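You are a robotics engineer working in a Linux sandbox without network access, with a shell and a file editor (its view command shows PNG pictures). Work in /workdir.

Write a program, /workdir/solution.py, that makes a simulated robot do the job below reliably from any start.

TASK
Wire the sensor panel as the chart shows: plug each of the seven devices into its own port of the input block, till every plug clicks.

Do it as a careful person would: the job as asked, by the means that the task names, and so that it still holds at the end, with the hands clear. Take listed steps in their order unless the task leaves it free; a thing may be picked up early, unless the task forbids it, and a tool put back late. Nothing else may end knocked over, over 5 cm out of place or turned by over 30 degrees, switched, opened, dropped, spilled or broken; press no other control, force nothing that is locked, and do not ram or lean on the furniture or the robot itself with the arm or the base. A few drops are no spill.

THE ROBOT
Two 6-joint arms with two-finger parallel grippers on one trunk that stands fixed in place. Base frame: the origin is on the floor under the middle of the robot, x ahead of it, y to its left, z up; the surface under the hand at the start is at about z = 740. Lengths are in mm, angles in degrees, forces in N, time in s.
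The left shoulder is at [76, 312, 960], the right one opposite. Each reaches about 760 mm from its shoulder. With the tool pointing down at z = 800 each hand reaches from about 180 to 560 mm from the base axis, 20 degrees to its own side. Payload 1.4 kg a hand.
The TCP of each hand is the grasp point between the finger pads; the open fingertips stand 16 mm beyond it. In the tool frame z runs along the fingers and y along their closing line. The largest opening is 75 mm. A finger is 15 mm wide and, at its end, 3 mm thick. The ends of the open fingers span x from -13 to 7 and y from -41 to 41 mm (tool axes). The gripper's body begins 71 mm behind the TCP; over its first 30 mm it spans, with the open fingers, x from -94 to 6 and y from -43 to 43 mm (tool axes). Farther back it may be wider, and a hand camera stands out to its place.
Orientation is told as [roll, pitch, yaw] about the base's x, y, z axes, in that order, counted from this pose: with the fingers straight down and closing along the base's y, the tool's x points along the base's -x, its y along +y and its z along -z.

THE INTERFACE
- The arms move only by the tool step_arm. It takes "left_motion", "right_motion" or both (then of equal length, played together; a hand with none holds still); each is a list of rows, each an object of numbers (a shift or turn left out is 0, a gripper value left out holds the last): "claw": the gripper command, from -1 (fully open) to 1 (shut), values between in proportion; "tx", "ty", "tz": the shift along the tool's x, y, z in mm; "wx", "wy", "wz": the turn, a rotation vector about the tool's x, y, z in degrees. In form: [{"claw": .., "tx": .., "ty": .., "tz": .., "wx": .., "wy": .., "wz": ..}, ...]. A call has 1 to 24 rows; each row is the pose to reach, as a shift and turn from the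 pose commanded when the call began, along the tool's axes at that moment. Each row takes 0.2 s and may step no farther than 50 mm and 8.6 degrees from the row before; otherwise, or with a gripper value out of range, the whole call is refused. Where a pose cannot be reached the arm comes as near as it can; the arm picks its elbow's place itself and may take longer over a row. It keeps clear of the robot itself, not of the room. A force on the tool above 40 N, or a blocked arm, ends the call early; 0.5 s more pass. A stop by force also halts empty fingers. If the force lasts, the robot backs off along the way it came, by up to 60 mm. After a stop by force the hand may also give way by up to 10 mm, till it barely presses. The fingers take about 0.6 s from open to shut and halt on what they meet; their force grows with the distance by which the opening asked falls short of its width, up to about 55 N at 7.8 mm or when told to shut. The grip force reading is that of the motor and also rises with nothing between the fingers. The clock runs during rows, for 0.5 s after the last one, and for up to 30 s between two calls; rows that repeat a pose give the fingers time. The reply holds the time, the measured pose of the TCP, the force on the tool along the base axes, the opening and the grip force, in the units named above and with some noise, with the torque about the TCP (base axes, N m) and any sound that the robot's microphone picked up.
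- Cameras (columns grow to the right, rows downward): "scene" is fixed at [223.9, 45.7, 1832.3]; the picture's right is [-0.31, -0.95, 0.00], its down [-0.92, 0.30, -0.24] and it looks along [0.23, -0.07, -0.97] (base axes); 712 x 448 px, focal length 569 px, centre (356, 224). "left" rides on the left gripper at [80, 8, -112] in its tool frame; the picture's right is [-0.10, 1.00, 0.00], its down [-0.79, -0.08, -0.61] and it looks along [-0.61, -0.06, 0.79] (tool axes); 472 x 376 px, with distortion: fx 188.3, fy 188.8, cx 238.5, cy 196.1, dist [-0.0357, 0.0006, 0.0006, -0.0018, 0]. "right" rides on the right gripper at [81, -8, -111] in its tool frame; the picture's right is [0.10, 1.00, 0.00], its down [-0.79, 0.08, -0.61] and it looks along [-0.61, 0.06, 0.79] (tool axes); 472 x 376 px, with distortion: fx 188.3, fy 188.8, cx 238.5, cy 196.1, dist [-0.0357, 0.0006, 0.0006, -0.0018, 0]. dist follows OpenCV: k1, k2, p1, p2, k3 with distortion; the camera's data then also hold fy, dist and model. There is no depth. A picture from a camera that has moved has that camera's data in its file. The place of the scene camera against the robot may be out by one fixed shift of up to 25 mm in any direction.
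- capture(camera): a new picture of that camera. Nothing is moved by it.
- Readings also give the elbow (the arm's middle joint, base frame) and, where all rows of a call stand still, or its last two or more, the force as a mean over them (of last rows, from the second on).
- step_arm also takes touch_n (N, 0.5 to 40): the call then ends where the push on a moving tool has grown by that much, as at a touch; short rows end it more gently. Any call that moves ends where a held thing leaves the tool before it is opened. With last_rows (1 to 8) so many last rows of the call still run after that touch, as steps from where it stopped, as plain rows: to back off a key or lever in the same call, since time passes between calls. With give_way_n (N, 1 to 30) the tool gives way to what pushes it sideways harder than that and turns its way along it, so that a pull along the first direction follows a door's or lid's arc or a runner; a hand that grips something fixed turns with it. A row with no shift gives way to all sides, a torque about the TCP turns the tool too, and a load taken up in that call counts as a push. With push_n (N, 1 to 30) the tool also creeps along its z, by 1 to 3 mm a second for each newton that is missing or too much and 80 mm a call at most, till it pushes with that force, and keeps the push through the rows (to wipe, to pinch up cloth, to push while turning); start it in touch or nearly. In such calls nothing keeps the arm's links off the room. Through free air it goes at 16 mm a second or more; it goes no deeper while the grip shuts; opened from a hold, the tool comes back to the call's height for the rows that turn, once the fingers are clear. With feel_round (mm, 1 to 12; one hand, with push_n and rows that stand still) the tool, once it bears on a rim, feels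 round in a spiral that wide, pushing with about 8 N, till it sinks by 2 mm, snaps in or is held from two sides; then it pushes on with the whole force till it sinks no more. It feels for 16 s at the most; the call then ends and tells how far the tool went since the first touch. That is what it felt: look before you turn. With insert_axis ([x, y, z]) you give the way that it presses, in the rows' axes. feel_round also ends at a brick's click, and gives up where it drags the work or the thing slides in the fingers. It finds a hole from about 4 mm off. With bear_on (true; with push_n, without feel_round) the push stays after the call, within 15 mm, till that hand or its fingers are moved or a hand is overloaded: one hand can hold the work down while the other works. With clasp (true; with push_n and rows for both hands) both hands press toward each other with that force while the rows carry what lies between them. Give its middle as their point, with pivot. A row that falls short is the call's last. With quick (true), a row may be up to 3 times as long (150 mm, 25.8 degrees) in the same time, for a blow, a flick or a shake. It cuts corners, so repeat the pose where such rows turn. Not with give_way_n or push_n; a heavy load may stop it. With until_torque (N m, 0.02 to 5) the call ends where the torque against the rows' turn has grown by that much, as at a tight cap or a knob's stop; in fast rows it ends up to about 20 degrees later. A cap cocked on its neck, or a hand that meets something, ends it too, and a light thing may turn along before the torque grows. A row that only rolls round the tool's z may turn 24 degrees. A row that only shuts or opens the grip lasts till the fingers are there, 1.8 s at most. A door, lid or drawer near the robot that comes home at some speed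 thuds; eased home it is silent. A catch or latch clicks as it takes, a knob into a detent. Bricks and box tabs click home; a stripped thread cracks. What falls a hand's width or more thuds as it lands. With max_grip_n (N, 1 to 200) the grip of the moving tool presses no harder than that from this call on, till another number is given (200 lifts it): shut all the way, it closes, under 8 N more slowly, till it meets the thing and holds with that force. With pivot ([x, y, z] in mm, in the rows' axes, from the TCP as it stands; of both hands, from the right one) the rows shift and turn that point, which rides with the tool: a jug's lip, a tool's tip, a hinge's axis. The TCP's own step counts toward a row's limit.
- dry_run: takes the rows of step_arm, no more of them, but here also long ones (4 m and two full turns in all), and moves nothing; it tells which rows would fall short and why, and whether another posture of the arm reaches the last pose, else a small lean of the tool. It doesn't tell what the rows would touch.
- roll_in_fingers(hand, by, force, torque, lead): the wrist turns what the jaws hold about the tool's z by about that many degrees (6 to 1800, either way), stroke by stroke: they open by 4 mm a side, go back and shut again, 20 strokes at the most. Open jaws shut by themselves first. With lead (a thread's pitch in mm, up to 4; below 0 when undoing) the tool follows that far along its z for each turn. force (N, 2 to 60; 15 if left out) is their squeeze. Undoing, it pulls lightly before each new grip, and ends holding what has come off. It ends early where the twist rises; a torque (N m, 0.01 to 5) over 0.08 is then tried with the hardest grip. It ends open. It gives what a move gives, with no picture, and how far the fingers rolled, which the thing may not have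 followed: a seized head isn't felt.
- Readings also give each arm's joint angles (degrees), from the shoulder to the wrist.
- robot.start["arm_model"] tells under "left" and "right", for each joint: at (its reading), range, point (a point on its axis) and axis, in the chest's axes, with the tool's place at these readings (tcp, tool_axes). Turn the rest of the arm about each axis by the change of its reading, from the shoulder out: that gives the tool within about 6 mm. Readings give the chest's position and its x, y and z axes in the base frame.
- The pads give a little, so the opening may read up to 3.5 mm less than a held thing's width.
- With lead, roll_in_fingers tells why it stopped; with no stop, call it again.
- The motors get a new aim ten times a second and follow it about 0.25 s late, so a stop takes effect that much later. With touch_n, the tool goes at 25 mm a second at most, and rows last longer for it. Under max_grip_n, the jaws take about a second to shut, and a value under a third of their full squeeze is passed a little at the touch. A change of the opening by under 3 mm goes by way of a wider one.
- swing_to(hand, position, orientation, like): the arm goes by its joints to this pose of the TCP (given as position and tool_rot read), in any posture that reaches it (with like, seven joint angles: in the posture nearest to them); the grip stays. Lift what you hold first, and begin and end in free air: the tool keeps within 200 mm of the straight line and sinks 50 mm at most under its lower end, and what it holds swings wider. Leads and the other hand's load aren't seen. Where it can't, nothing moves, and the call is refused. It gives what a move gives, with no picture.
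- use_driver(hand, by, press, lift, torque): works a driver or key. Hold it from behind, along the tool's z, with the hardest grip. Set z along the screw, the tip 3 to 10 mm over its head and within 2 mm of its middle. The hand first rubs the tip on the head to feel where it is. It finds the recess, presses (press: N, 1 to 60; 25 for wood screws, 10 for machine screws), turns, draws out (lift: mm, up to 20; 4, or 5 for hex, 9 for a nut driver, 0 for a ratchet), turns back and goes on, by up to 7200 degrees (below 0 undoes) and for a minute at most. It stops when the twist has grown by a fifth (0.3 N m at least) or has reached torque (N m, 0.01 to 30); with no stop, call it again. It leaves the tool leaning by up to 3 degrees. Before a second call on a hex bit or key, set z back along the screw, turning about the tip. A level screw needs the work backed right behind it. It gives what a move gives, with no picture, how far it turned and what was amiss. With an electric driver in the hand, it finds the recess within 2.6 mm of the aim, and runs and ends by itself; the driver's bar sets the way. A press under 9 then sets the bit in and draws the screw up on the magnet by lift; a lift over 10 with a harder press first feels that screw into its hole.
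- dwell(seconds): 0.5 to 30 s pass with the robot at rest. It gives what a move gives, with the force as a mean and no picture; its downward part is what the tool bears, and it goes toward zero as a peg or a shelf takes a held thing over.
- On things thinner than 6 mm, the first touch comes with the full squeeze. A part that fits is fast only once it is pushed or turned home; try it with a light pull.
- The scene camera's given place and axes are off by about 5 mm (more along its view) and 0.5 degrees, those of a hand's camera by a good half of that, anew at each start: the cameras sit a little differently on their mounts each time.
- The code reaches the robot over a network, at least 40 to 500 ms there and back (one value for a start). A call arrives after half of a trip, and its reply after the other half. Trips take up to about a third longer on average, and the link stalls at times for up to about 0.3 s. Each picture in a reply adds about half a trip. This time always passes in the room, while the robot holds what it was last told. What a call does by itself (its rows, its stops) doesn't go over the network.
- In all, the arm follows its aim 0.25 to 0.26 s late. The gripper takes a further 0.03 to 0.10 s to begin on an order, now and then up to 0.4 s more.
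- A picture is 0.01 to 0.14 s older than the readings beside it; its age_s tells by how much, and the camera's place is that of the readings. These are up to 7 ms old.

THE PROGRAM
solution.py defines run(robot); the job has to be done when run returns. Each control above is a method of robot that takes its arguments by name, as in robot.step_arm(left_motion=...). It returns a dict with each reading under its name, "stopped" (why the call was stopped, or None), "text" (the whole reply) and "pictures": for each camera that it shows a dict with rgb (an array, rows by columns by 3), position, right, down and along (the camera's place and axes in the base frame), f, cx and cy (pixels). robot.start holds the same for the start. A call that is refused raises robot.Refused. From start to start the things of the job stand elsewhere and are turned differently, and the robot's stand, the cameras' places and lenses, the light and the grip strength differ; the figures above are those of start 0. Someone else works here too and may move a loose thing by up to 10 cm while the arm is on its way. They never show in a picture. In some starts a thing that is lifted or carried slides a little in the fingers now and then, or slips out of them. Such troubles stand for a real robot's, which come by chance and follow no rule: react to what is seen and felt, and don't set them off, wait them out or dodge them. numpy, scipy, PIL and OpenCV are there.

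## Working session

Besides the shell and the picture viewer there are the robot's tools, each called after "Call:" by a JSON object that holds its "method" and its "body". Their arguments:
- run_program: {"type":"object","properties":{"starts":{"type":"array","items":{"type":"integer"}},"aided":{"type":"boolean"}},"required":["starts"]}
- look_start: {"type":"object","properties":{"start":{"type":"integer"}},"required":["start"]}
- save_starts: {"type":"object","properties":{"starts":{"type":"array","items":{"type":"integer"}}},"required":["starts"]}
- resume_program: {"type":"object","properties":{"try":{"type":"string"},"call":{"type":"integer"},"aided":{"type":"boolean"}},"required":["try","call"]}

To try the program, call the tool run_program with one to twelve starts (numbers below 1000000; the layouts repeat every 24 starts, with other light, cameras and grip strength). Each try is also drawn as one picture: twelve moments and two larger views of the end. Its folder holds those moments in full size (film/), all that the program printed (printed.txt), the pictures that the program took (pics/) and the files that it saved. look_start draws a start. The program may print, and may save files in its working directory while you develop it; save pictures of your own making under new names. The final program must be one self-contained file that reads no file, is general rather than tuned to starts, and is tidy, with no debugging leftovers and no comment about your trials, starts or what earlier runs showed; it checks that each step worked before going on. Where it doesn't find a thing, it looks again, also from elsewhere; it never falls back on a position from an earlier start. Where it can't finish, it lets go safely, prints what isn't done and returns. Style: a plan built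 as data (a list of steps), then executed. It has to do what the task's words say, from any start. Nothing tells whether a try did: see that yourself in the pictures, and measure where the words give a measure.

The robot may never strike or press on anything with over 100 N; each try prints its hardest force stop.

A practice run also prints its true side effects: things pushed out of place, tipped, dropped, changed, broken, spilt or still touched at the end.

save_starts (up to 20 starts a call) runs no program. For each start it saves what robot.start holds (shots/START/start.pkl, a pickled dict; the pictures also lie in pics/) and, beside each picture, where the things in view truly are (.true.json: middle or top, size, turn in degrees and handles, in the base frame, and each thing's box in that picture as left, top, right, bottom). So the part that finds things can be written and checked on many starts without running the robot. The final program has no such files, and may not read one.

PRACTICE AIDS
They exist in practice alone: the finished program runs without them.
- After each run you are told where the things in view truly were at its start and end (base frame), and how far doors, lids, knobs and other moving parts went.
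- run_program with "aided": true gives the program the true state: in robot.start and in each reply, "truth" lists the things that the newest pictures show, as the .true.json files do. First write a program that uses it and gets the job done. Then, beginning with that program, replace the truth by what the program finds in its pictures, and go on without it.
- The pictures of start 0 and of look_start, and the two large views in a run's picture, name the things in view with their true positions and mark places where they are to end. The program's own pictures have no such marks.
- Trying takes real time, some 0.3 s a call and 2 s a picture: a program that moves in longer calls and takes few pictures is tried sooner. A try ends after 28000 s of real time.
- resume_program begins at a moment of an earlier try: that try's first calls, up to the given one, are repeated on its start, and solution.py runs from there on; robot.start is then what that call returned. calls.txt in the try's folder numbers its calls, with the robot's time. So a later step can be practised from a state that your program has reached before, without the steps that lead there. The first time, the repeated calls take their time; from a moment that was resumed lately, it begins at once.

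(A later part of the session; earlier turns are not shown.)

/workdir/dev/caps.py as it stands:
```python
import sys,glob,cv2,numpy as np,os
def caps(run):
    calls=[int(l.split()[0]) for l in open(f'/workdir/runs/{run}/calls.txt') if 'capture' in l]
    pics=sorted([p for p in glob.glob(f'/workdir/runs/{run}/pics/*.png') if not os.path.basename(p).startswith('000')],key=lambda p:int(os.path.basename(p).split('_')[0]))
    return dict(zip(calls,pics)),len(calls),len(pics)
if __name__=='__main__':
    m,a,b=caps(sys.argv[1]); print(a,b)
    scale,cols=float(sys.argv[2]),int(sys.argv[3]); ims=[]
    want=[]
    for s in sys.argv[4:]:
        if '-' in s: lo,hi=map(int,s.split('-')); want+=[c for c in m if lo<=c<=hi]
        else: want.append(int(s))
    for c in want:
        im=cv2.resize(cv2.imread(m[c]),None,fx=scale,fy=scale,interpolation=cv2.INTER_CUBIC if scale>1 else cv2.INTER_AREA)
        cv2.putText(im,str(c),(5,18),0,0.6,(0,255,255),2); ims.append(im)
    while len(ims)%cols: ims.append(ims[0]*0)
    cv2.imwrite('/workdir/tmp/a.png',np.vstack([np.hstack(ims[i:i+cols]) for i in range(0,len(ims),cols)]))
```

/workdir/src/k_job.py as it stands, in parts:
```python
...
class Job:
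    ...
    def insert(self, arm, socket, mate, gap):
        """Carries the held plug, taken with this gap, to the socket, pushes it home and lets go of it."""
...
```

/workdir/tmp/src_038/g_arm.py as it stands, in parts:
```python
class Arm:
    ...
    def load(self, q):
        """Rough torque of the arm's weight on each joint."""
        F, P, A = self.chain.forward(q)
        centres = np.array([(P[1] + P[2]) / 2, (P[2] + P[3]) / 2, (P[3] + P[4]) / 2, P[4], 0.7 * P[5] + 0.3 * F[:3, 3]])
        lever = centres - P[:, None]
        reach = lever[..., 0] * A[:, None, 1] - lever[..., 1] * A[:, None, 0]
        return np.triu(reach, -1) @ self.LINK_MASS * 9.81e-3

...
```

View /workdir/tmp/a.png

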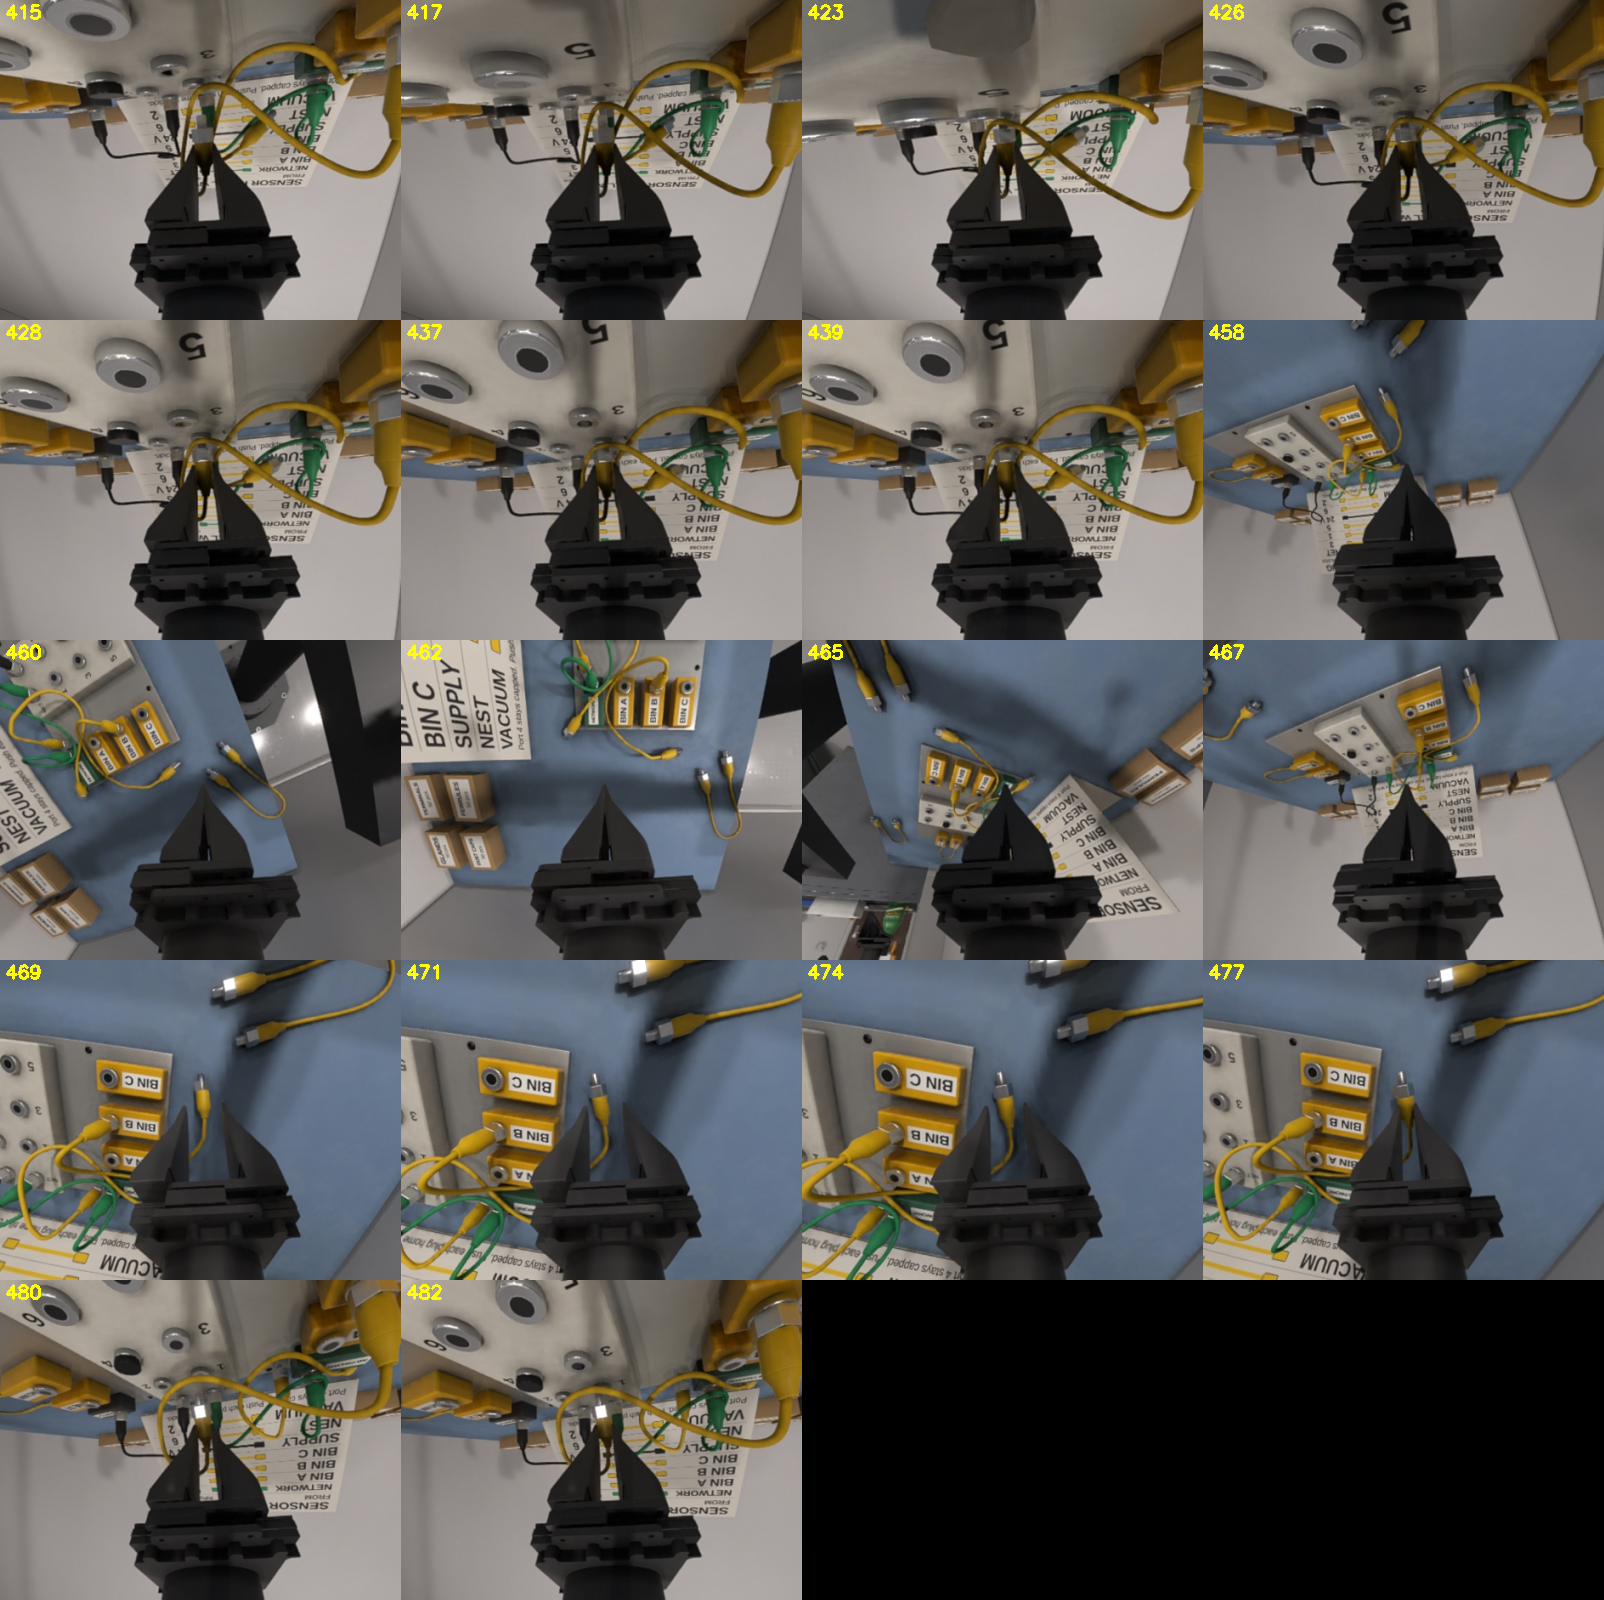

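```bash
cd /workdir && python3 dev/caps.py 038_start86 0.7 5 313-412
```

```text
377 377
```

View /workdir/tmp/a.png

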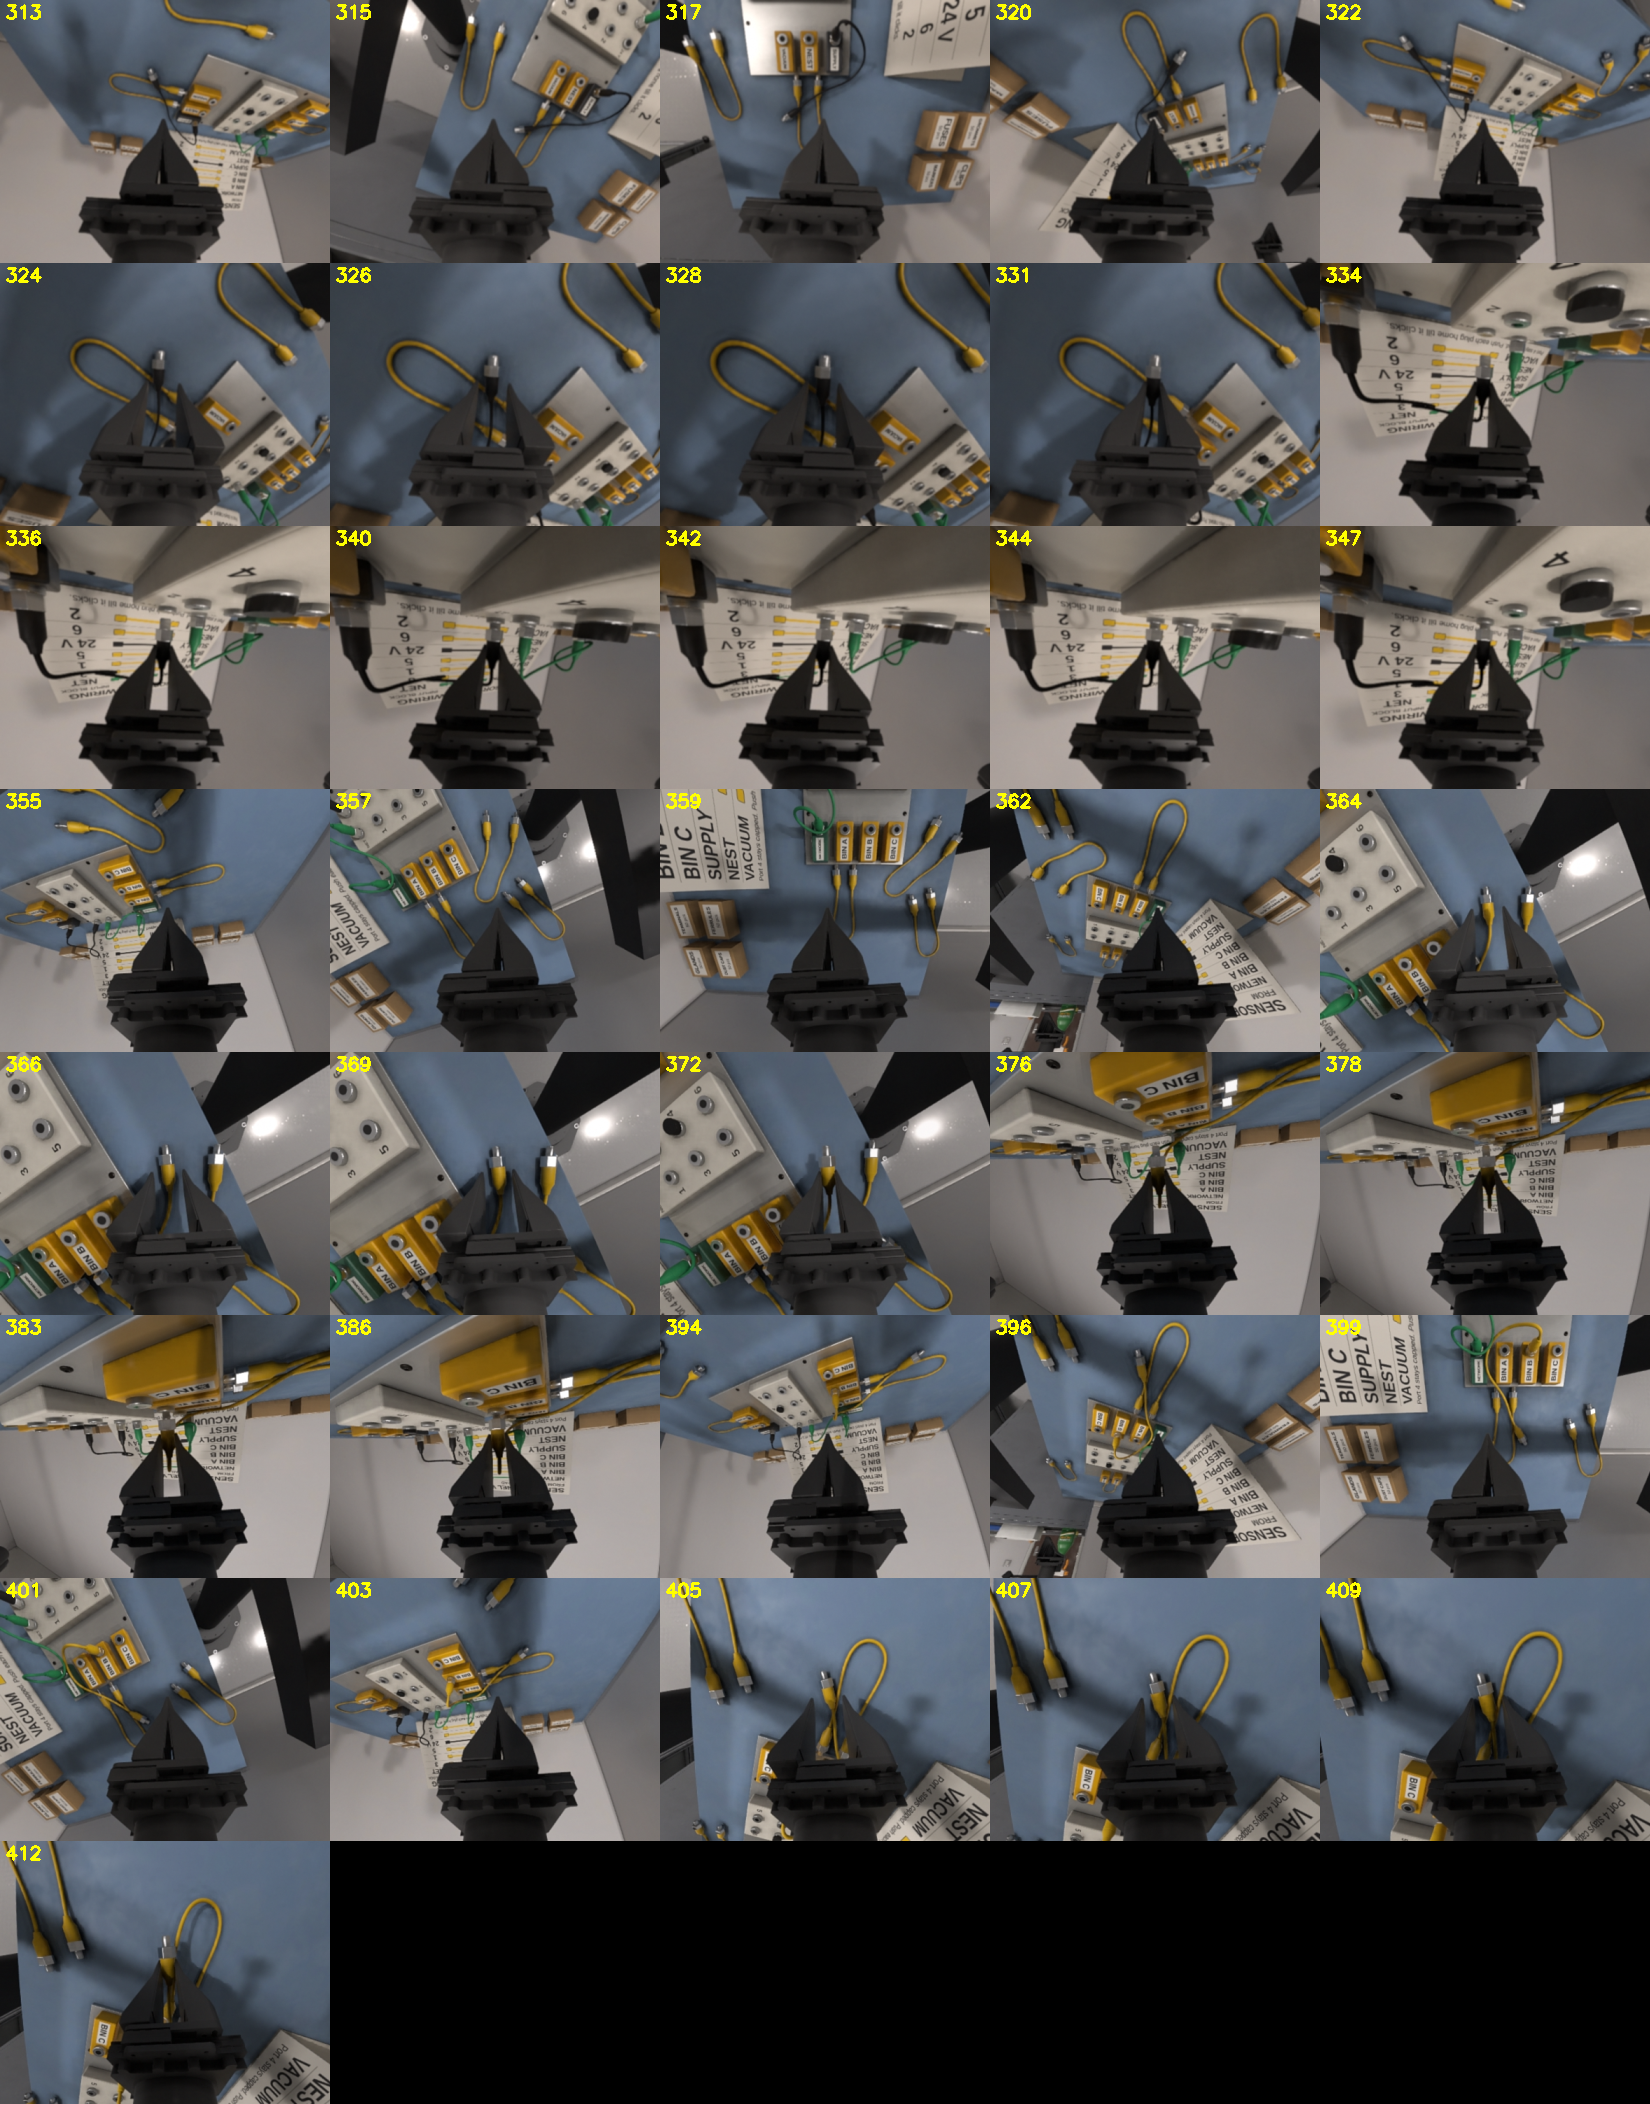

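```bash
cd /workdir && python3 dev/caps.py 038_start86 1.8 2 409 412 415 460 462 469
```

```text
377 377
```

View /workdir/tmp/a.png

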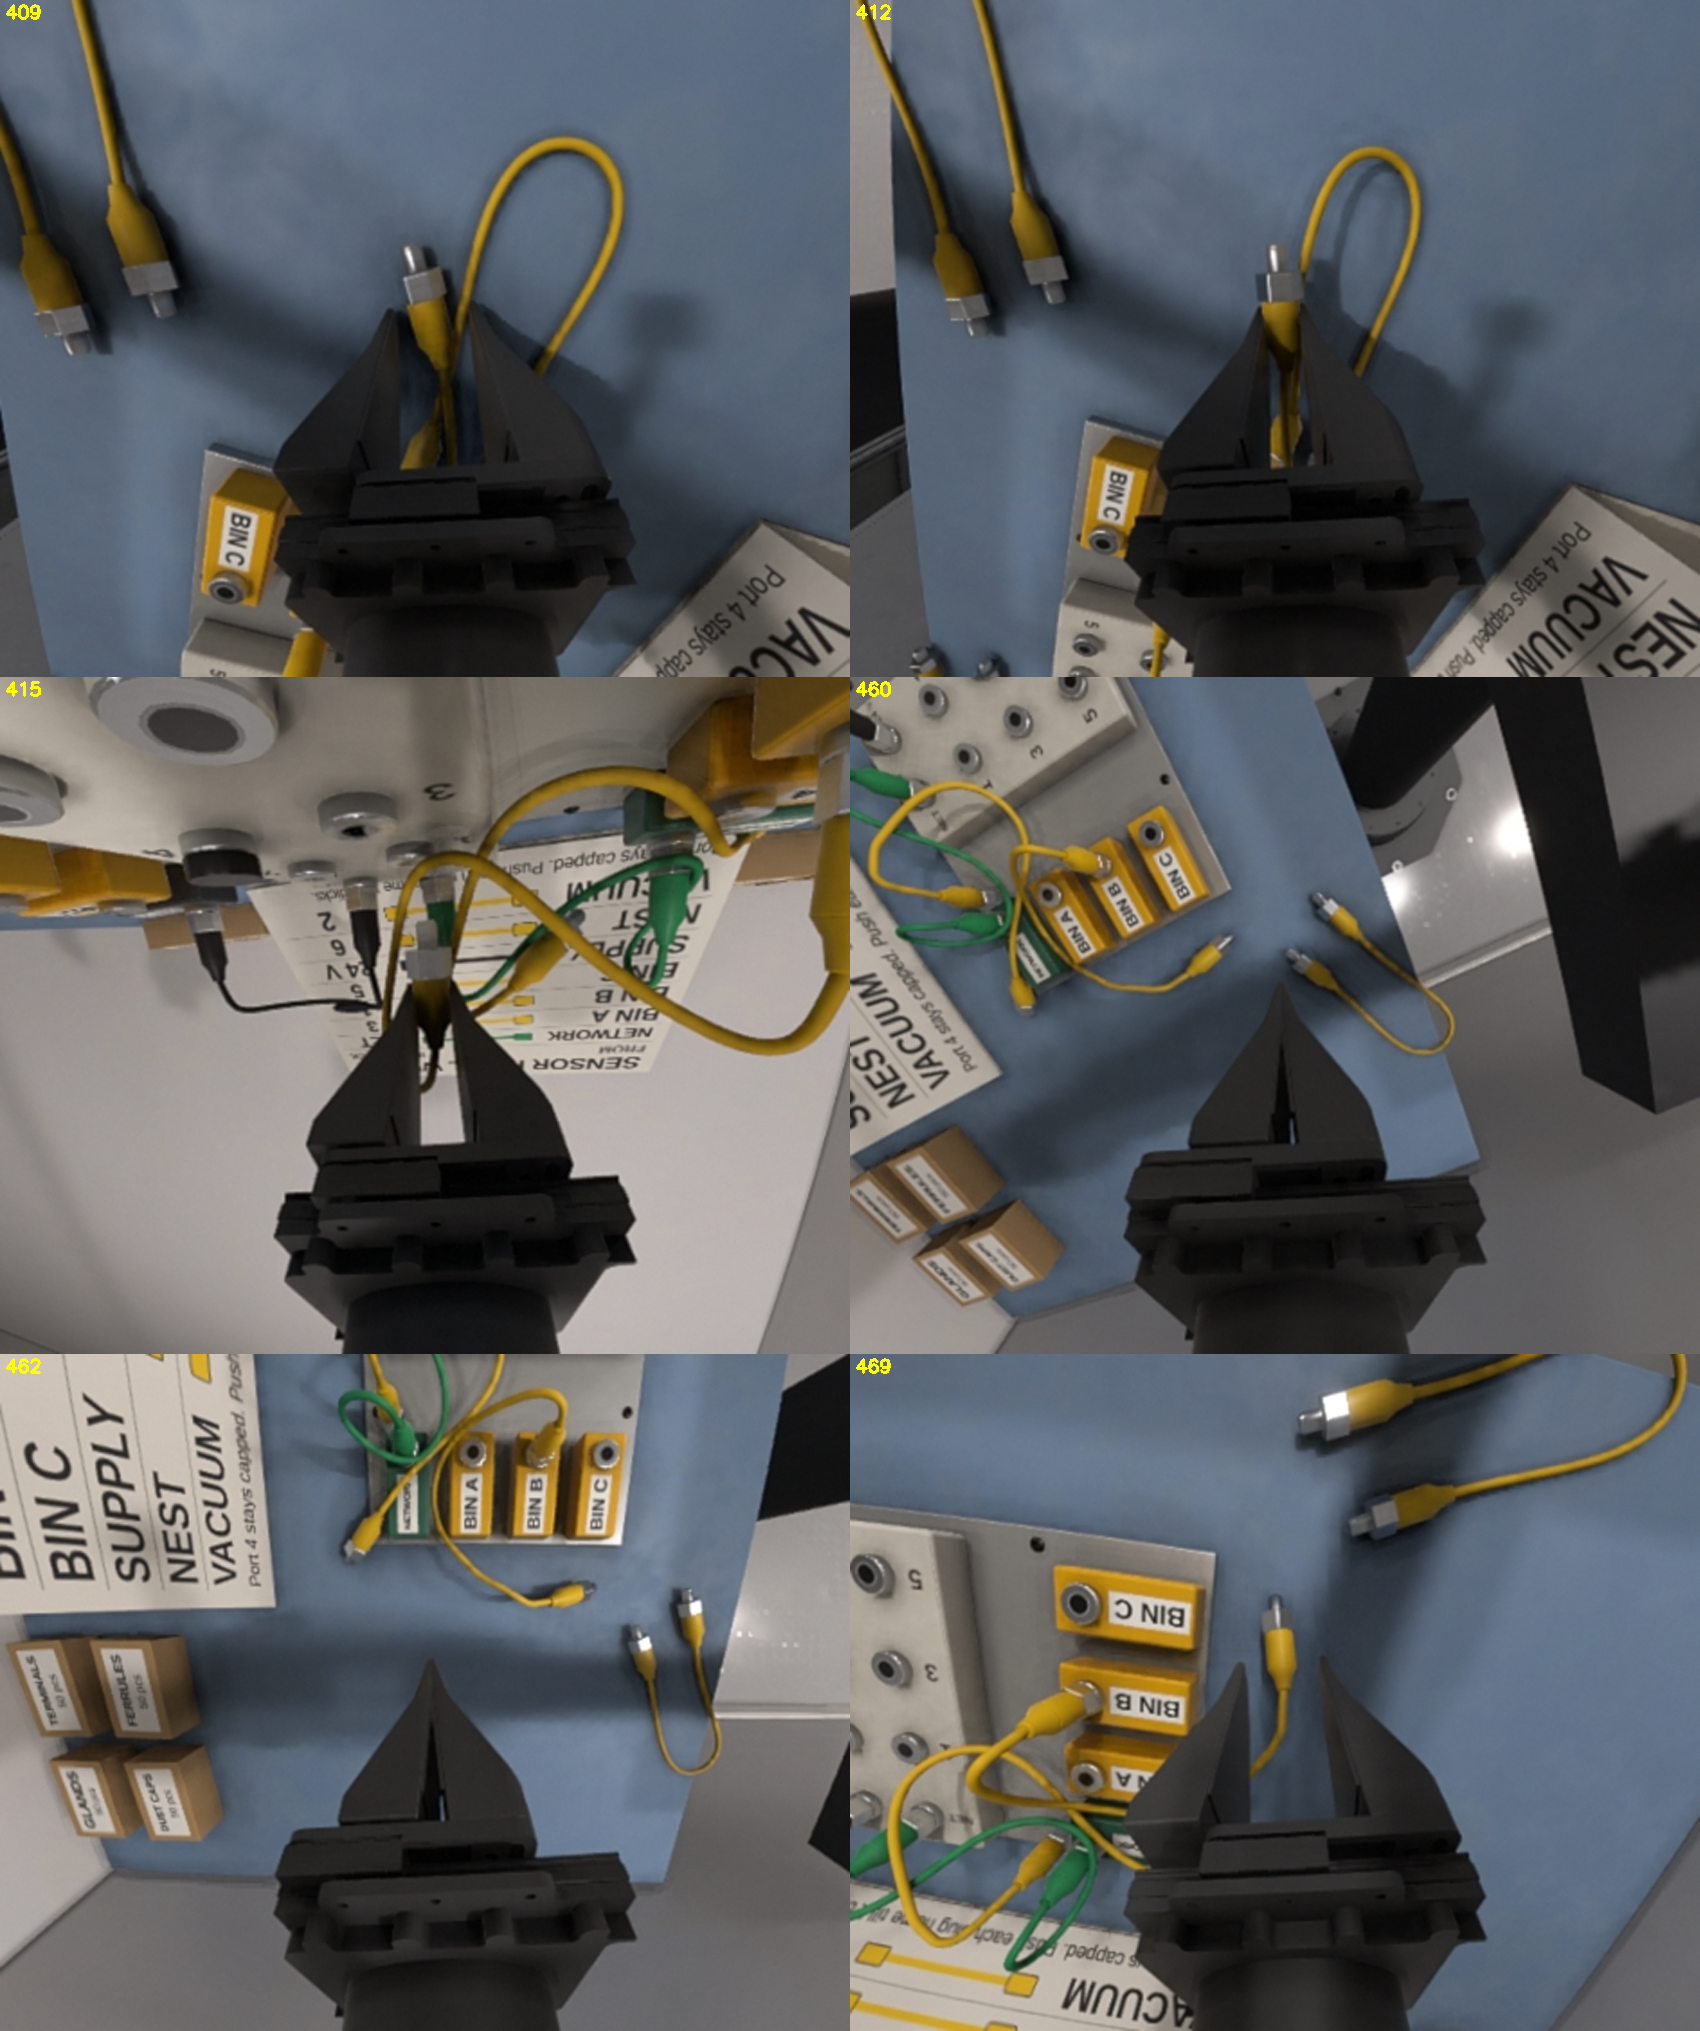

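```bash
cd /workdir && cat > tmp/gapm.py <<'EOF'
import sys; sys.path.insert(0,'dev')
from caps import caps
import cv2,numpy as np
m,_,_=caps('038_start86')
ims=[]
for c in (376,378,415,417,480,482):
    im=cv2.imread(m[c]).astype(float).mean(2)
    out=[]
    for row in (240,245,250):
        p=im[row,215:265]; lo,hi=np.percentile(p,10),np.percentile(p,90)
        out.append(round(np.clip((p-lo)/(hi-lo),0,1).sum(),2))
    print(c,out)
for c in (372,412,477,376,415,480):
    ims.append(cv2.resize(cv2.imread(m[c])[100:270,180:300],None,fx=4,fy=4,interpolation=cv2.INTER_CUBIC))
cv2.imwrite('tmp/a.png',np.vstack([np.hstack(ims[:3]),np.hstack(ims[3:])]))
EOF
python3 tmp/gapm.py; for r in 032 033 035 036; do ls -d runs/${r}_* | head -1 | while read d; do echo $d $(ls $d) $(ls $d/pics | wc -l); done; done; grep -h 'hold gap' runs/03[2356]_*/trace.txt | awk '{print $6}' | sort -n | uniq -c | awk '{printf "%s:%s ", $2,$1}'
```

```text
376 [np.float64(24.05), np.float64(25.05), np.float64(25.55)]
378 [np.float64(23.72), np.float64(24.56), np.float64(25.32)]
415 [np.float64(23.76), np.float64(24.54), np.float64(25.52)]
417 [np.float64(23.7), np.float64(24.71), np.float64(25.4)]
480 [np.float64(21.57), np.float64(18.48), np.float64(22.76)]
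482 [np.float64(18.73), np.float64(22.26), np.float64(18.98)]
runs/032_start36 calls.txt film.png printed.txt solution.py trace.txt 0
runs/033_start48 calls.txt film.png printed.txt solution.py trace.txt 0
runs/035_start60 calls.txt film.png printed.txt solution.py trace.txt 0
runs/036_start72 calls.txt film.png printed.txt solution.py trace.txt 0
0.0:3 2.3:1 2.5:1 3.1:1 3.4:1 3.7:2 7.6:1 12.0:1 12.4:1 12.5:1 12.6:1 13.4:1 13.7:7 13.8:22 13.9:74 14.0:132 14.1:223 14.2:328 14.3:349 14.4:250 14.5:126 14.6:44 14.7:11 14.8:3 14.9:2 15.0:1 15.1:2 15.2:1 15.3:1 15.4:1 15.5:3 15.7:3 15.8:1 15.9:2 16.0:1 16.1:1 16.3:1 16.7:1 16.9:1 17.0:3 17.2:6 17.4:1 17.6:1 29.3:1 ls: cannot access 'runs/032_start36/pics': No such file or directory
ls: cannot access 'runs/033_start48/pics': No such file or directory
ls: cannot access 'runs/035_start60/pics': No such file or directory
ls: cannot access 'runs/036_start72/pics': No such file or directory
```

View /workdir/tmp/a.png

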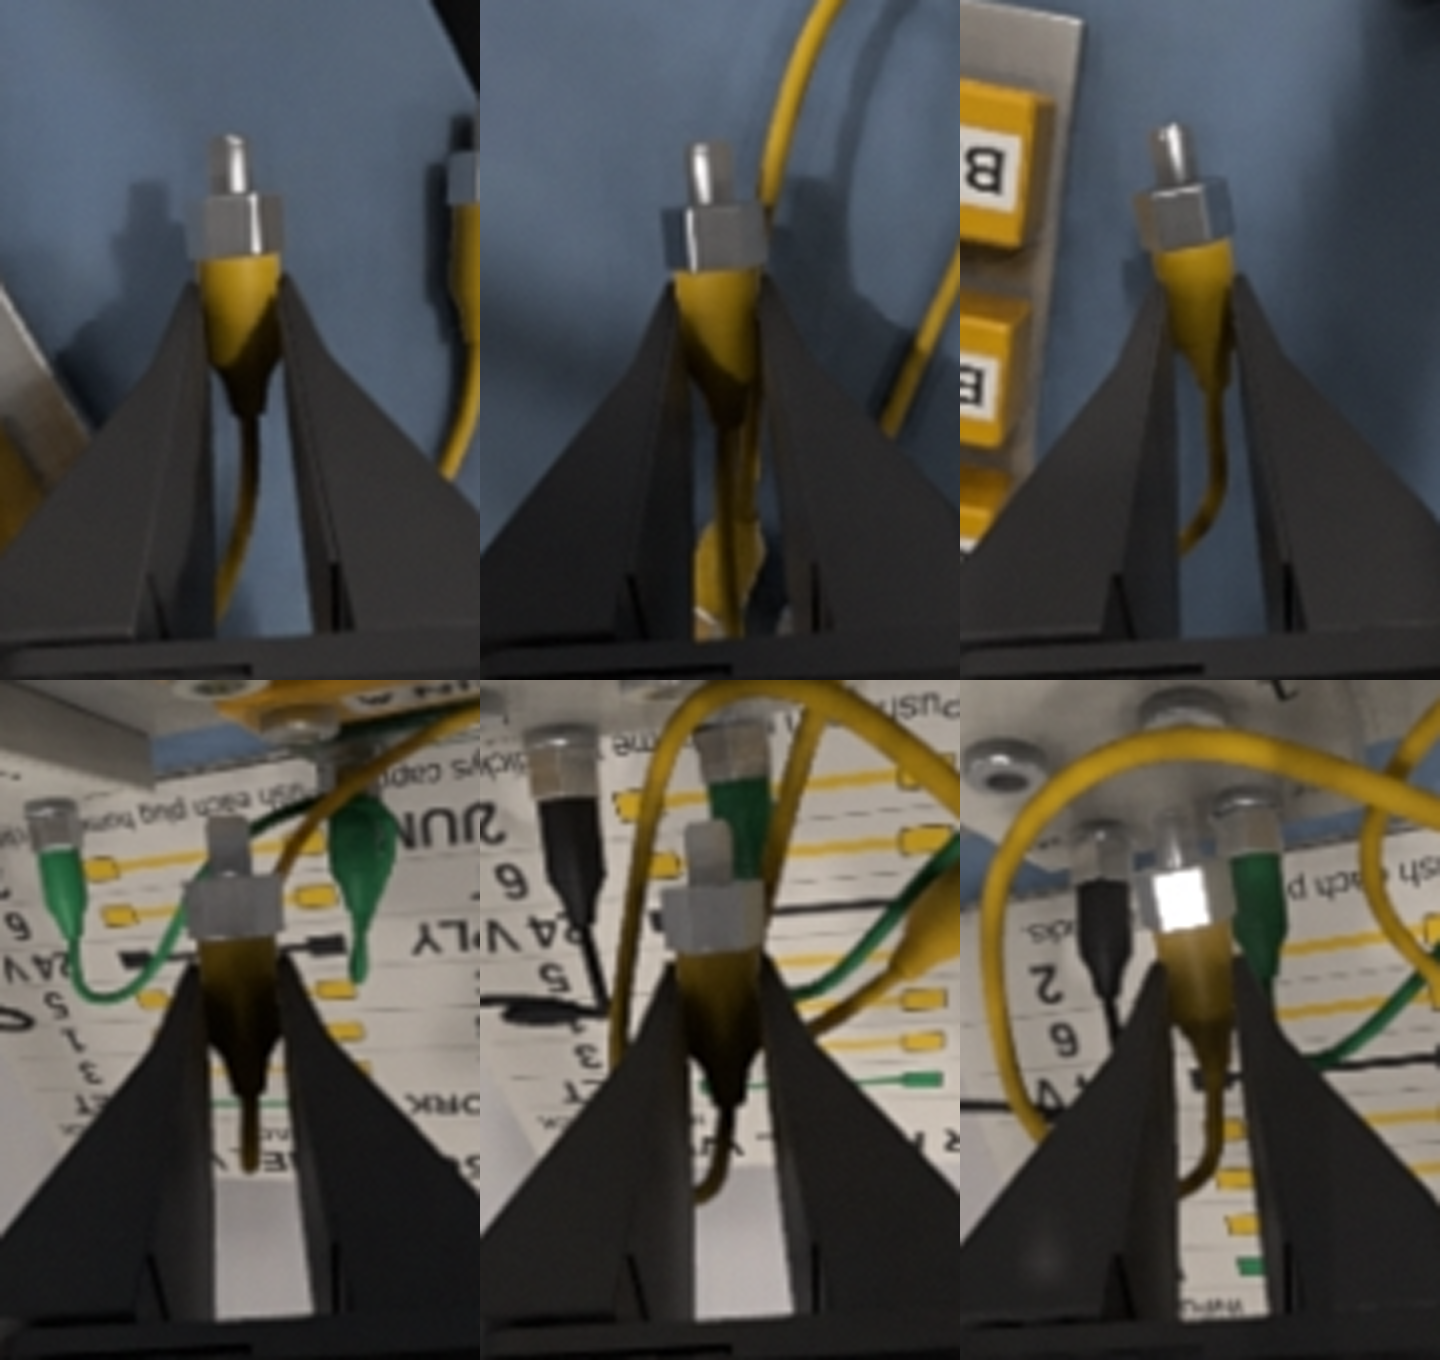

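```bash
cd /workdir && cat > dev/endr.py <<'EOF'
# last right-hand inspection pictures of each try of a run, cropped round the panel
import sys,glob,cv2,numpy as np,os,json
ims=[]
runs=sorted(glob.glob(f'/workdir/runs/{sys.argv[1]}_*'),key=lambda d:int(d.split('start')[1]))[int(sys.argv[2]):int(sys.argv[3])]
for d in runs:
    pics=sorted(glob.glob(d+'/pics/*_right.png'),key=lambda p:int(os.path.basename(p).split('_')[0]))[-5:]
    pics.sort(key=lambda p:json.load(open(p[:-3]+'json'))['right'][0])
    row=[]
    for p in pics:
        im=cv2.imread(p); f=im.astype(float); y=(f[...,2]+f[...,1]-2*f[...,0])/(f.sum(2)+40)>0.6
        v,u=np.nonzero(y); u0=int(np.clip(np.median(u)-100,0,272)); v0=int(np.clip(np.median(v)-85,0,206))
        c=cv2.resize(im[v0:v0+170,u0:u0+200],None,fx=1.9,fy=1.9,interpolation=cv2.INTER_CUBIC); cv2.putText(c,d.split('start')[1],(5,20),0,0.7,(0,255,255),2); row.append(c)
    ims.append(np.hstack(row))
cv2.imwrite('/workdir/tmp/a.png',np.vstack(ims))
EOF
python3 dev/endr.py 038 0 4; cat runs/038_start83/printed.txt; python3 -c "
from PIL import Image; print(Image.open('runs/038_start83/film/'+sorted(__import__('os').listdir('runs/038_start83/film'))[-1]).size)"; cat dev/pair.py | head -40
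```

```text
NETWORK to port NET: the plug has moved in the fingers.
BIN A to port 3: the grip is not fit for a socket.
BIN C to port 5: the plug is not in the fingers.
BIN C to port 5: the grip is not fit for a socket.
All fourteen plugs have clicked.
(640, 400)
# right-side pairing: at the last pick for port 2, the other lead's two plugs must be linked / unmoved, and be what NEST then takes
import re,glob,ast,sys,numpy as np
for d in sorted(glob.glob('/workdir/runs/'+sys.argv[1]+'*')):
    last=None; rows=[]
    for l in open(d+'/trace.txt'):
        m=re.match(r'#(\d+) t\d+ c\d+ +(.*)',l)
        if not m: continue
        c,t=m.groups(); s=re.match(r'survey (\[.*?\]) (\{.*\})',t)
        if s: last=([p for p in ast.literal_eval(s.group(1)) if p[1]=='y'],ast.literal_eval(s.group(2)))
        k=re.match(r"=== STEP \['(VACUUM|2|NEST|6)'\]",t)
        if k: rows.append((k.group(1),c,last))
    def P(name,which): 
        r=[x for x in rows if x[0]==name]; return r[which][2] if r else ([],{})
    before,at2,after=P('VACUUM',-1),P('2',-1),P('NEST',0)
    same=lambda p,Q:any(np.hypot(p[3]-q[3],p[4]-q[4])<12 for q in Q)
    left=[p for p in at2[0] if same(p,after[0])]; taken=[p for p in at2[0] if p not in left]
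    lk=max([after[1].get((a[0],b[0]),0) for a in after[0] for b in after[0]]+[0])
    print(d[-7:],'at 2:',len(at2[0]),'kept',len(left),'kept unmoved since VACUUM',sum(same(p,before[0]) for p in left),'then',len(after[0]),'linked',lk,'at 6:',len(P('6',-1)[0]))
```

View /workdir/tmp/a.png

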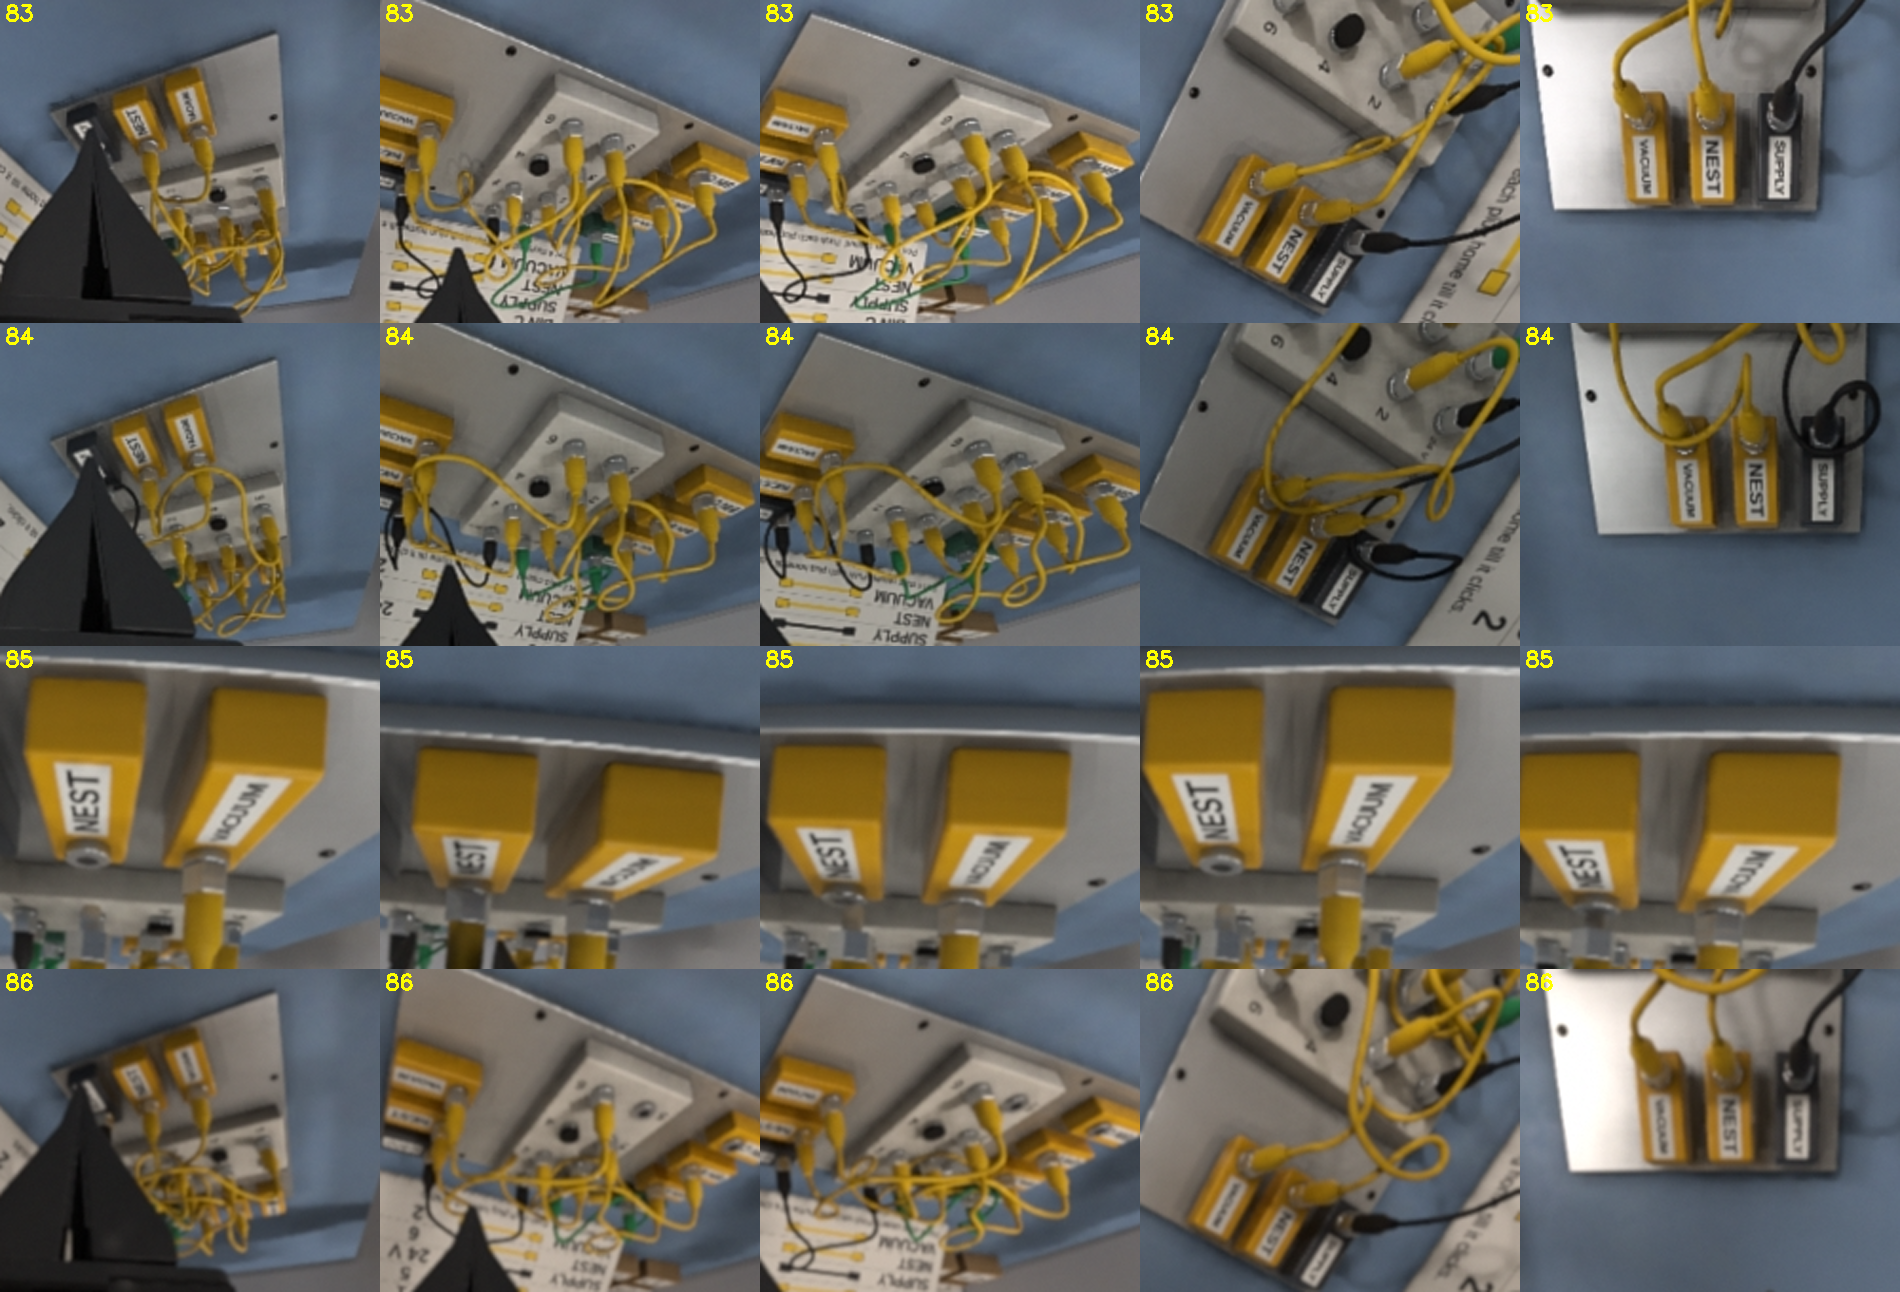

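```bash
cd /workdir && cat > dev/pairpics.py <<'EOF'
# the top view of the first survey for NEST (4th block of right-hand pictures) and the last wide right view of each try
import sys,glob,cv2,numpy as np,os,json,itertools
sys.path.insert(0,'/workdir/dev')
from caps import caps
ims=[]
for d in sorted(glob.glob(f'/workdir/runs/{sys.argv[1]}_*'),key=lambda d:int(d.split('start')[1])):
    m,_,_=caps(os.path.basename(d))
    blocks=[(k,[c for c,_ in g]) for k,g in itertools.groupby(m.items(),key=lambda cp:'R' if 'right' in cp[1] else 'L')]
    print(d[-8:],[f'{k}{b[0]}' for k,b in blocks])
    R=[b for k,b in blocks if k=='R']
    b=R[3][:4]
    top=min(b,key=lambda c:abs(json.load(open(m[c][:-3]+'json'))['right'][0]-0.9))
    im=cv2.imread(m[top])[:290]; cv2.putText(im,d.split('start')[1]+f' #{top}',(5,20),0,0.7,(0,255,255),2); ims.append(im)
while len(ims)%3: ims.append(ims[0]*0)
cv2.imwrite('/workdir/tmp/a.png',cv2.resize(np.vstack([np.hstack(ims[i:i+3]) for i in range(0,len(ims),3)]),None,fx=1.2,fy=1.2,interpolation=cv2.INTER_CUBIC))
EOF
python3 dev/pairpics.py 038
```

```text
_start83 ['L6', 'R16', 'L26', 'R137', 'L217', 'R289', 'L366', 'R594', 'L669', 'R681']
_start84 ['L6', 'R16', 'L26', 'R104', 'L205', 'R303', 'L380', 'R525', 'L626', 'R638']
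_start85 ['L6', 'R16', 'L26', 'R103', 'L186', 'R337', 'L414', 'R587', 'L684', 'R696']
_start86 ['L6', 'R16', 'L26', 'R254', 'L355', 'R597', 'L673', 'R804', 'L900', 'R946', 'L958']
_start87 ['L6', 'R16', 'L26', 'R151', 'L256', 'R327', 'L403', 'R572', 'L648', 'R660']
_start88 ['L6', 'R16', 'L26', 'R114', 'L189', 'R264', 'L559', 'R709', 'L787', 'R799']
_start89 ['L6', 'R16', 'L26', 'R166', 'L267', 'R407', 'L490', 'R666', 'L752', 'R764']
_start91 ['L6', 'R16', 'L26', 'R160', 'L239', 'R316', 'L396', 'R558', 'L643', 'R655']
_start92 ['L6', 'R16', 'L26', 'R124', 'L201', 'R431', 'L739', 'R919', 'L993', 'R1005']
_start93 ['L6', 'R16', 'L26', 'R152', 'L228', 'R299', 'L376', 'R529', 'L601', 'R613']
_start94 ['L6', 'R16', 'L26', 'R104', 'L211', 'R299', 'L367', 'R674', 'L753', 'R765']
start100 ['L6', 'R14', 'L24', 'R96', 'L172', 'R242', 'L321', 'R496', 'L637', 'R649']
```

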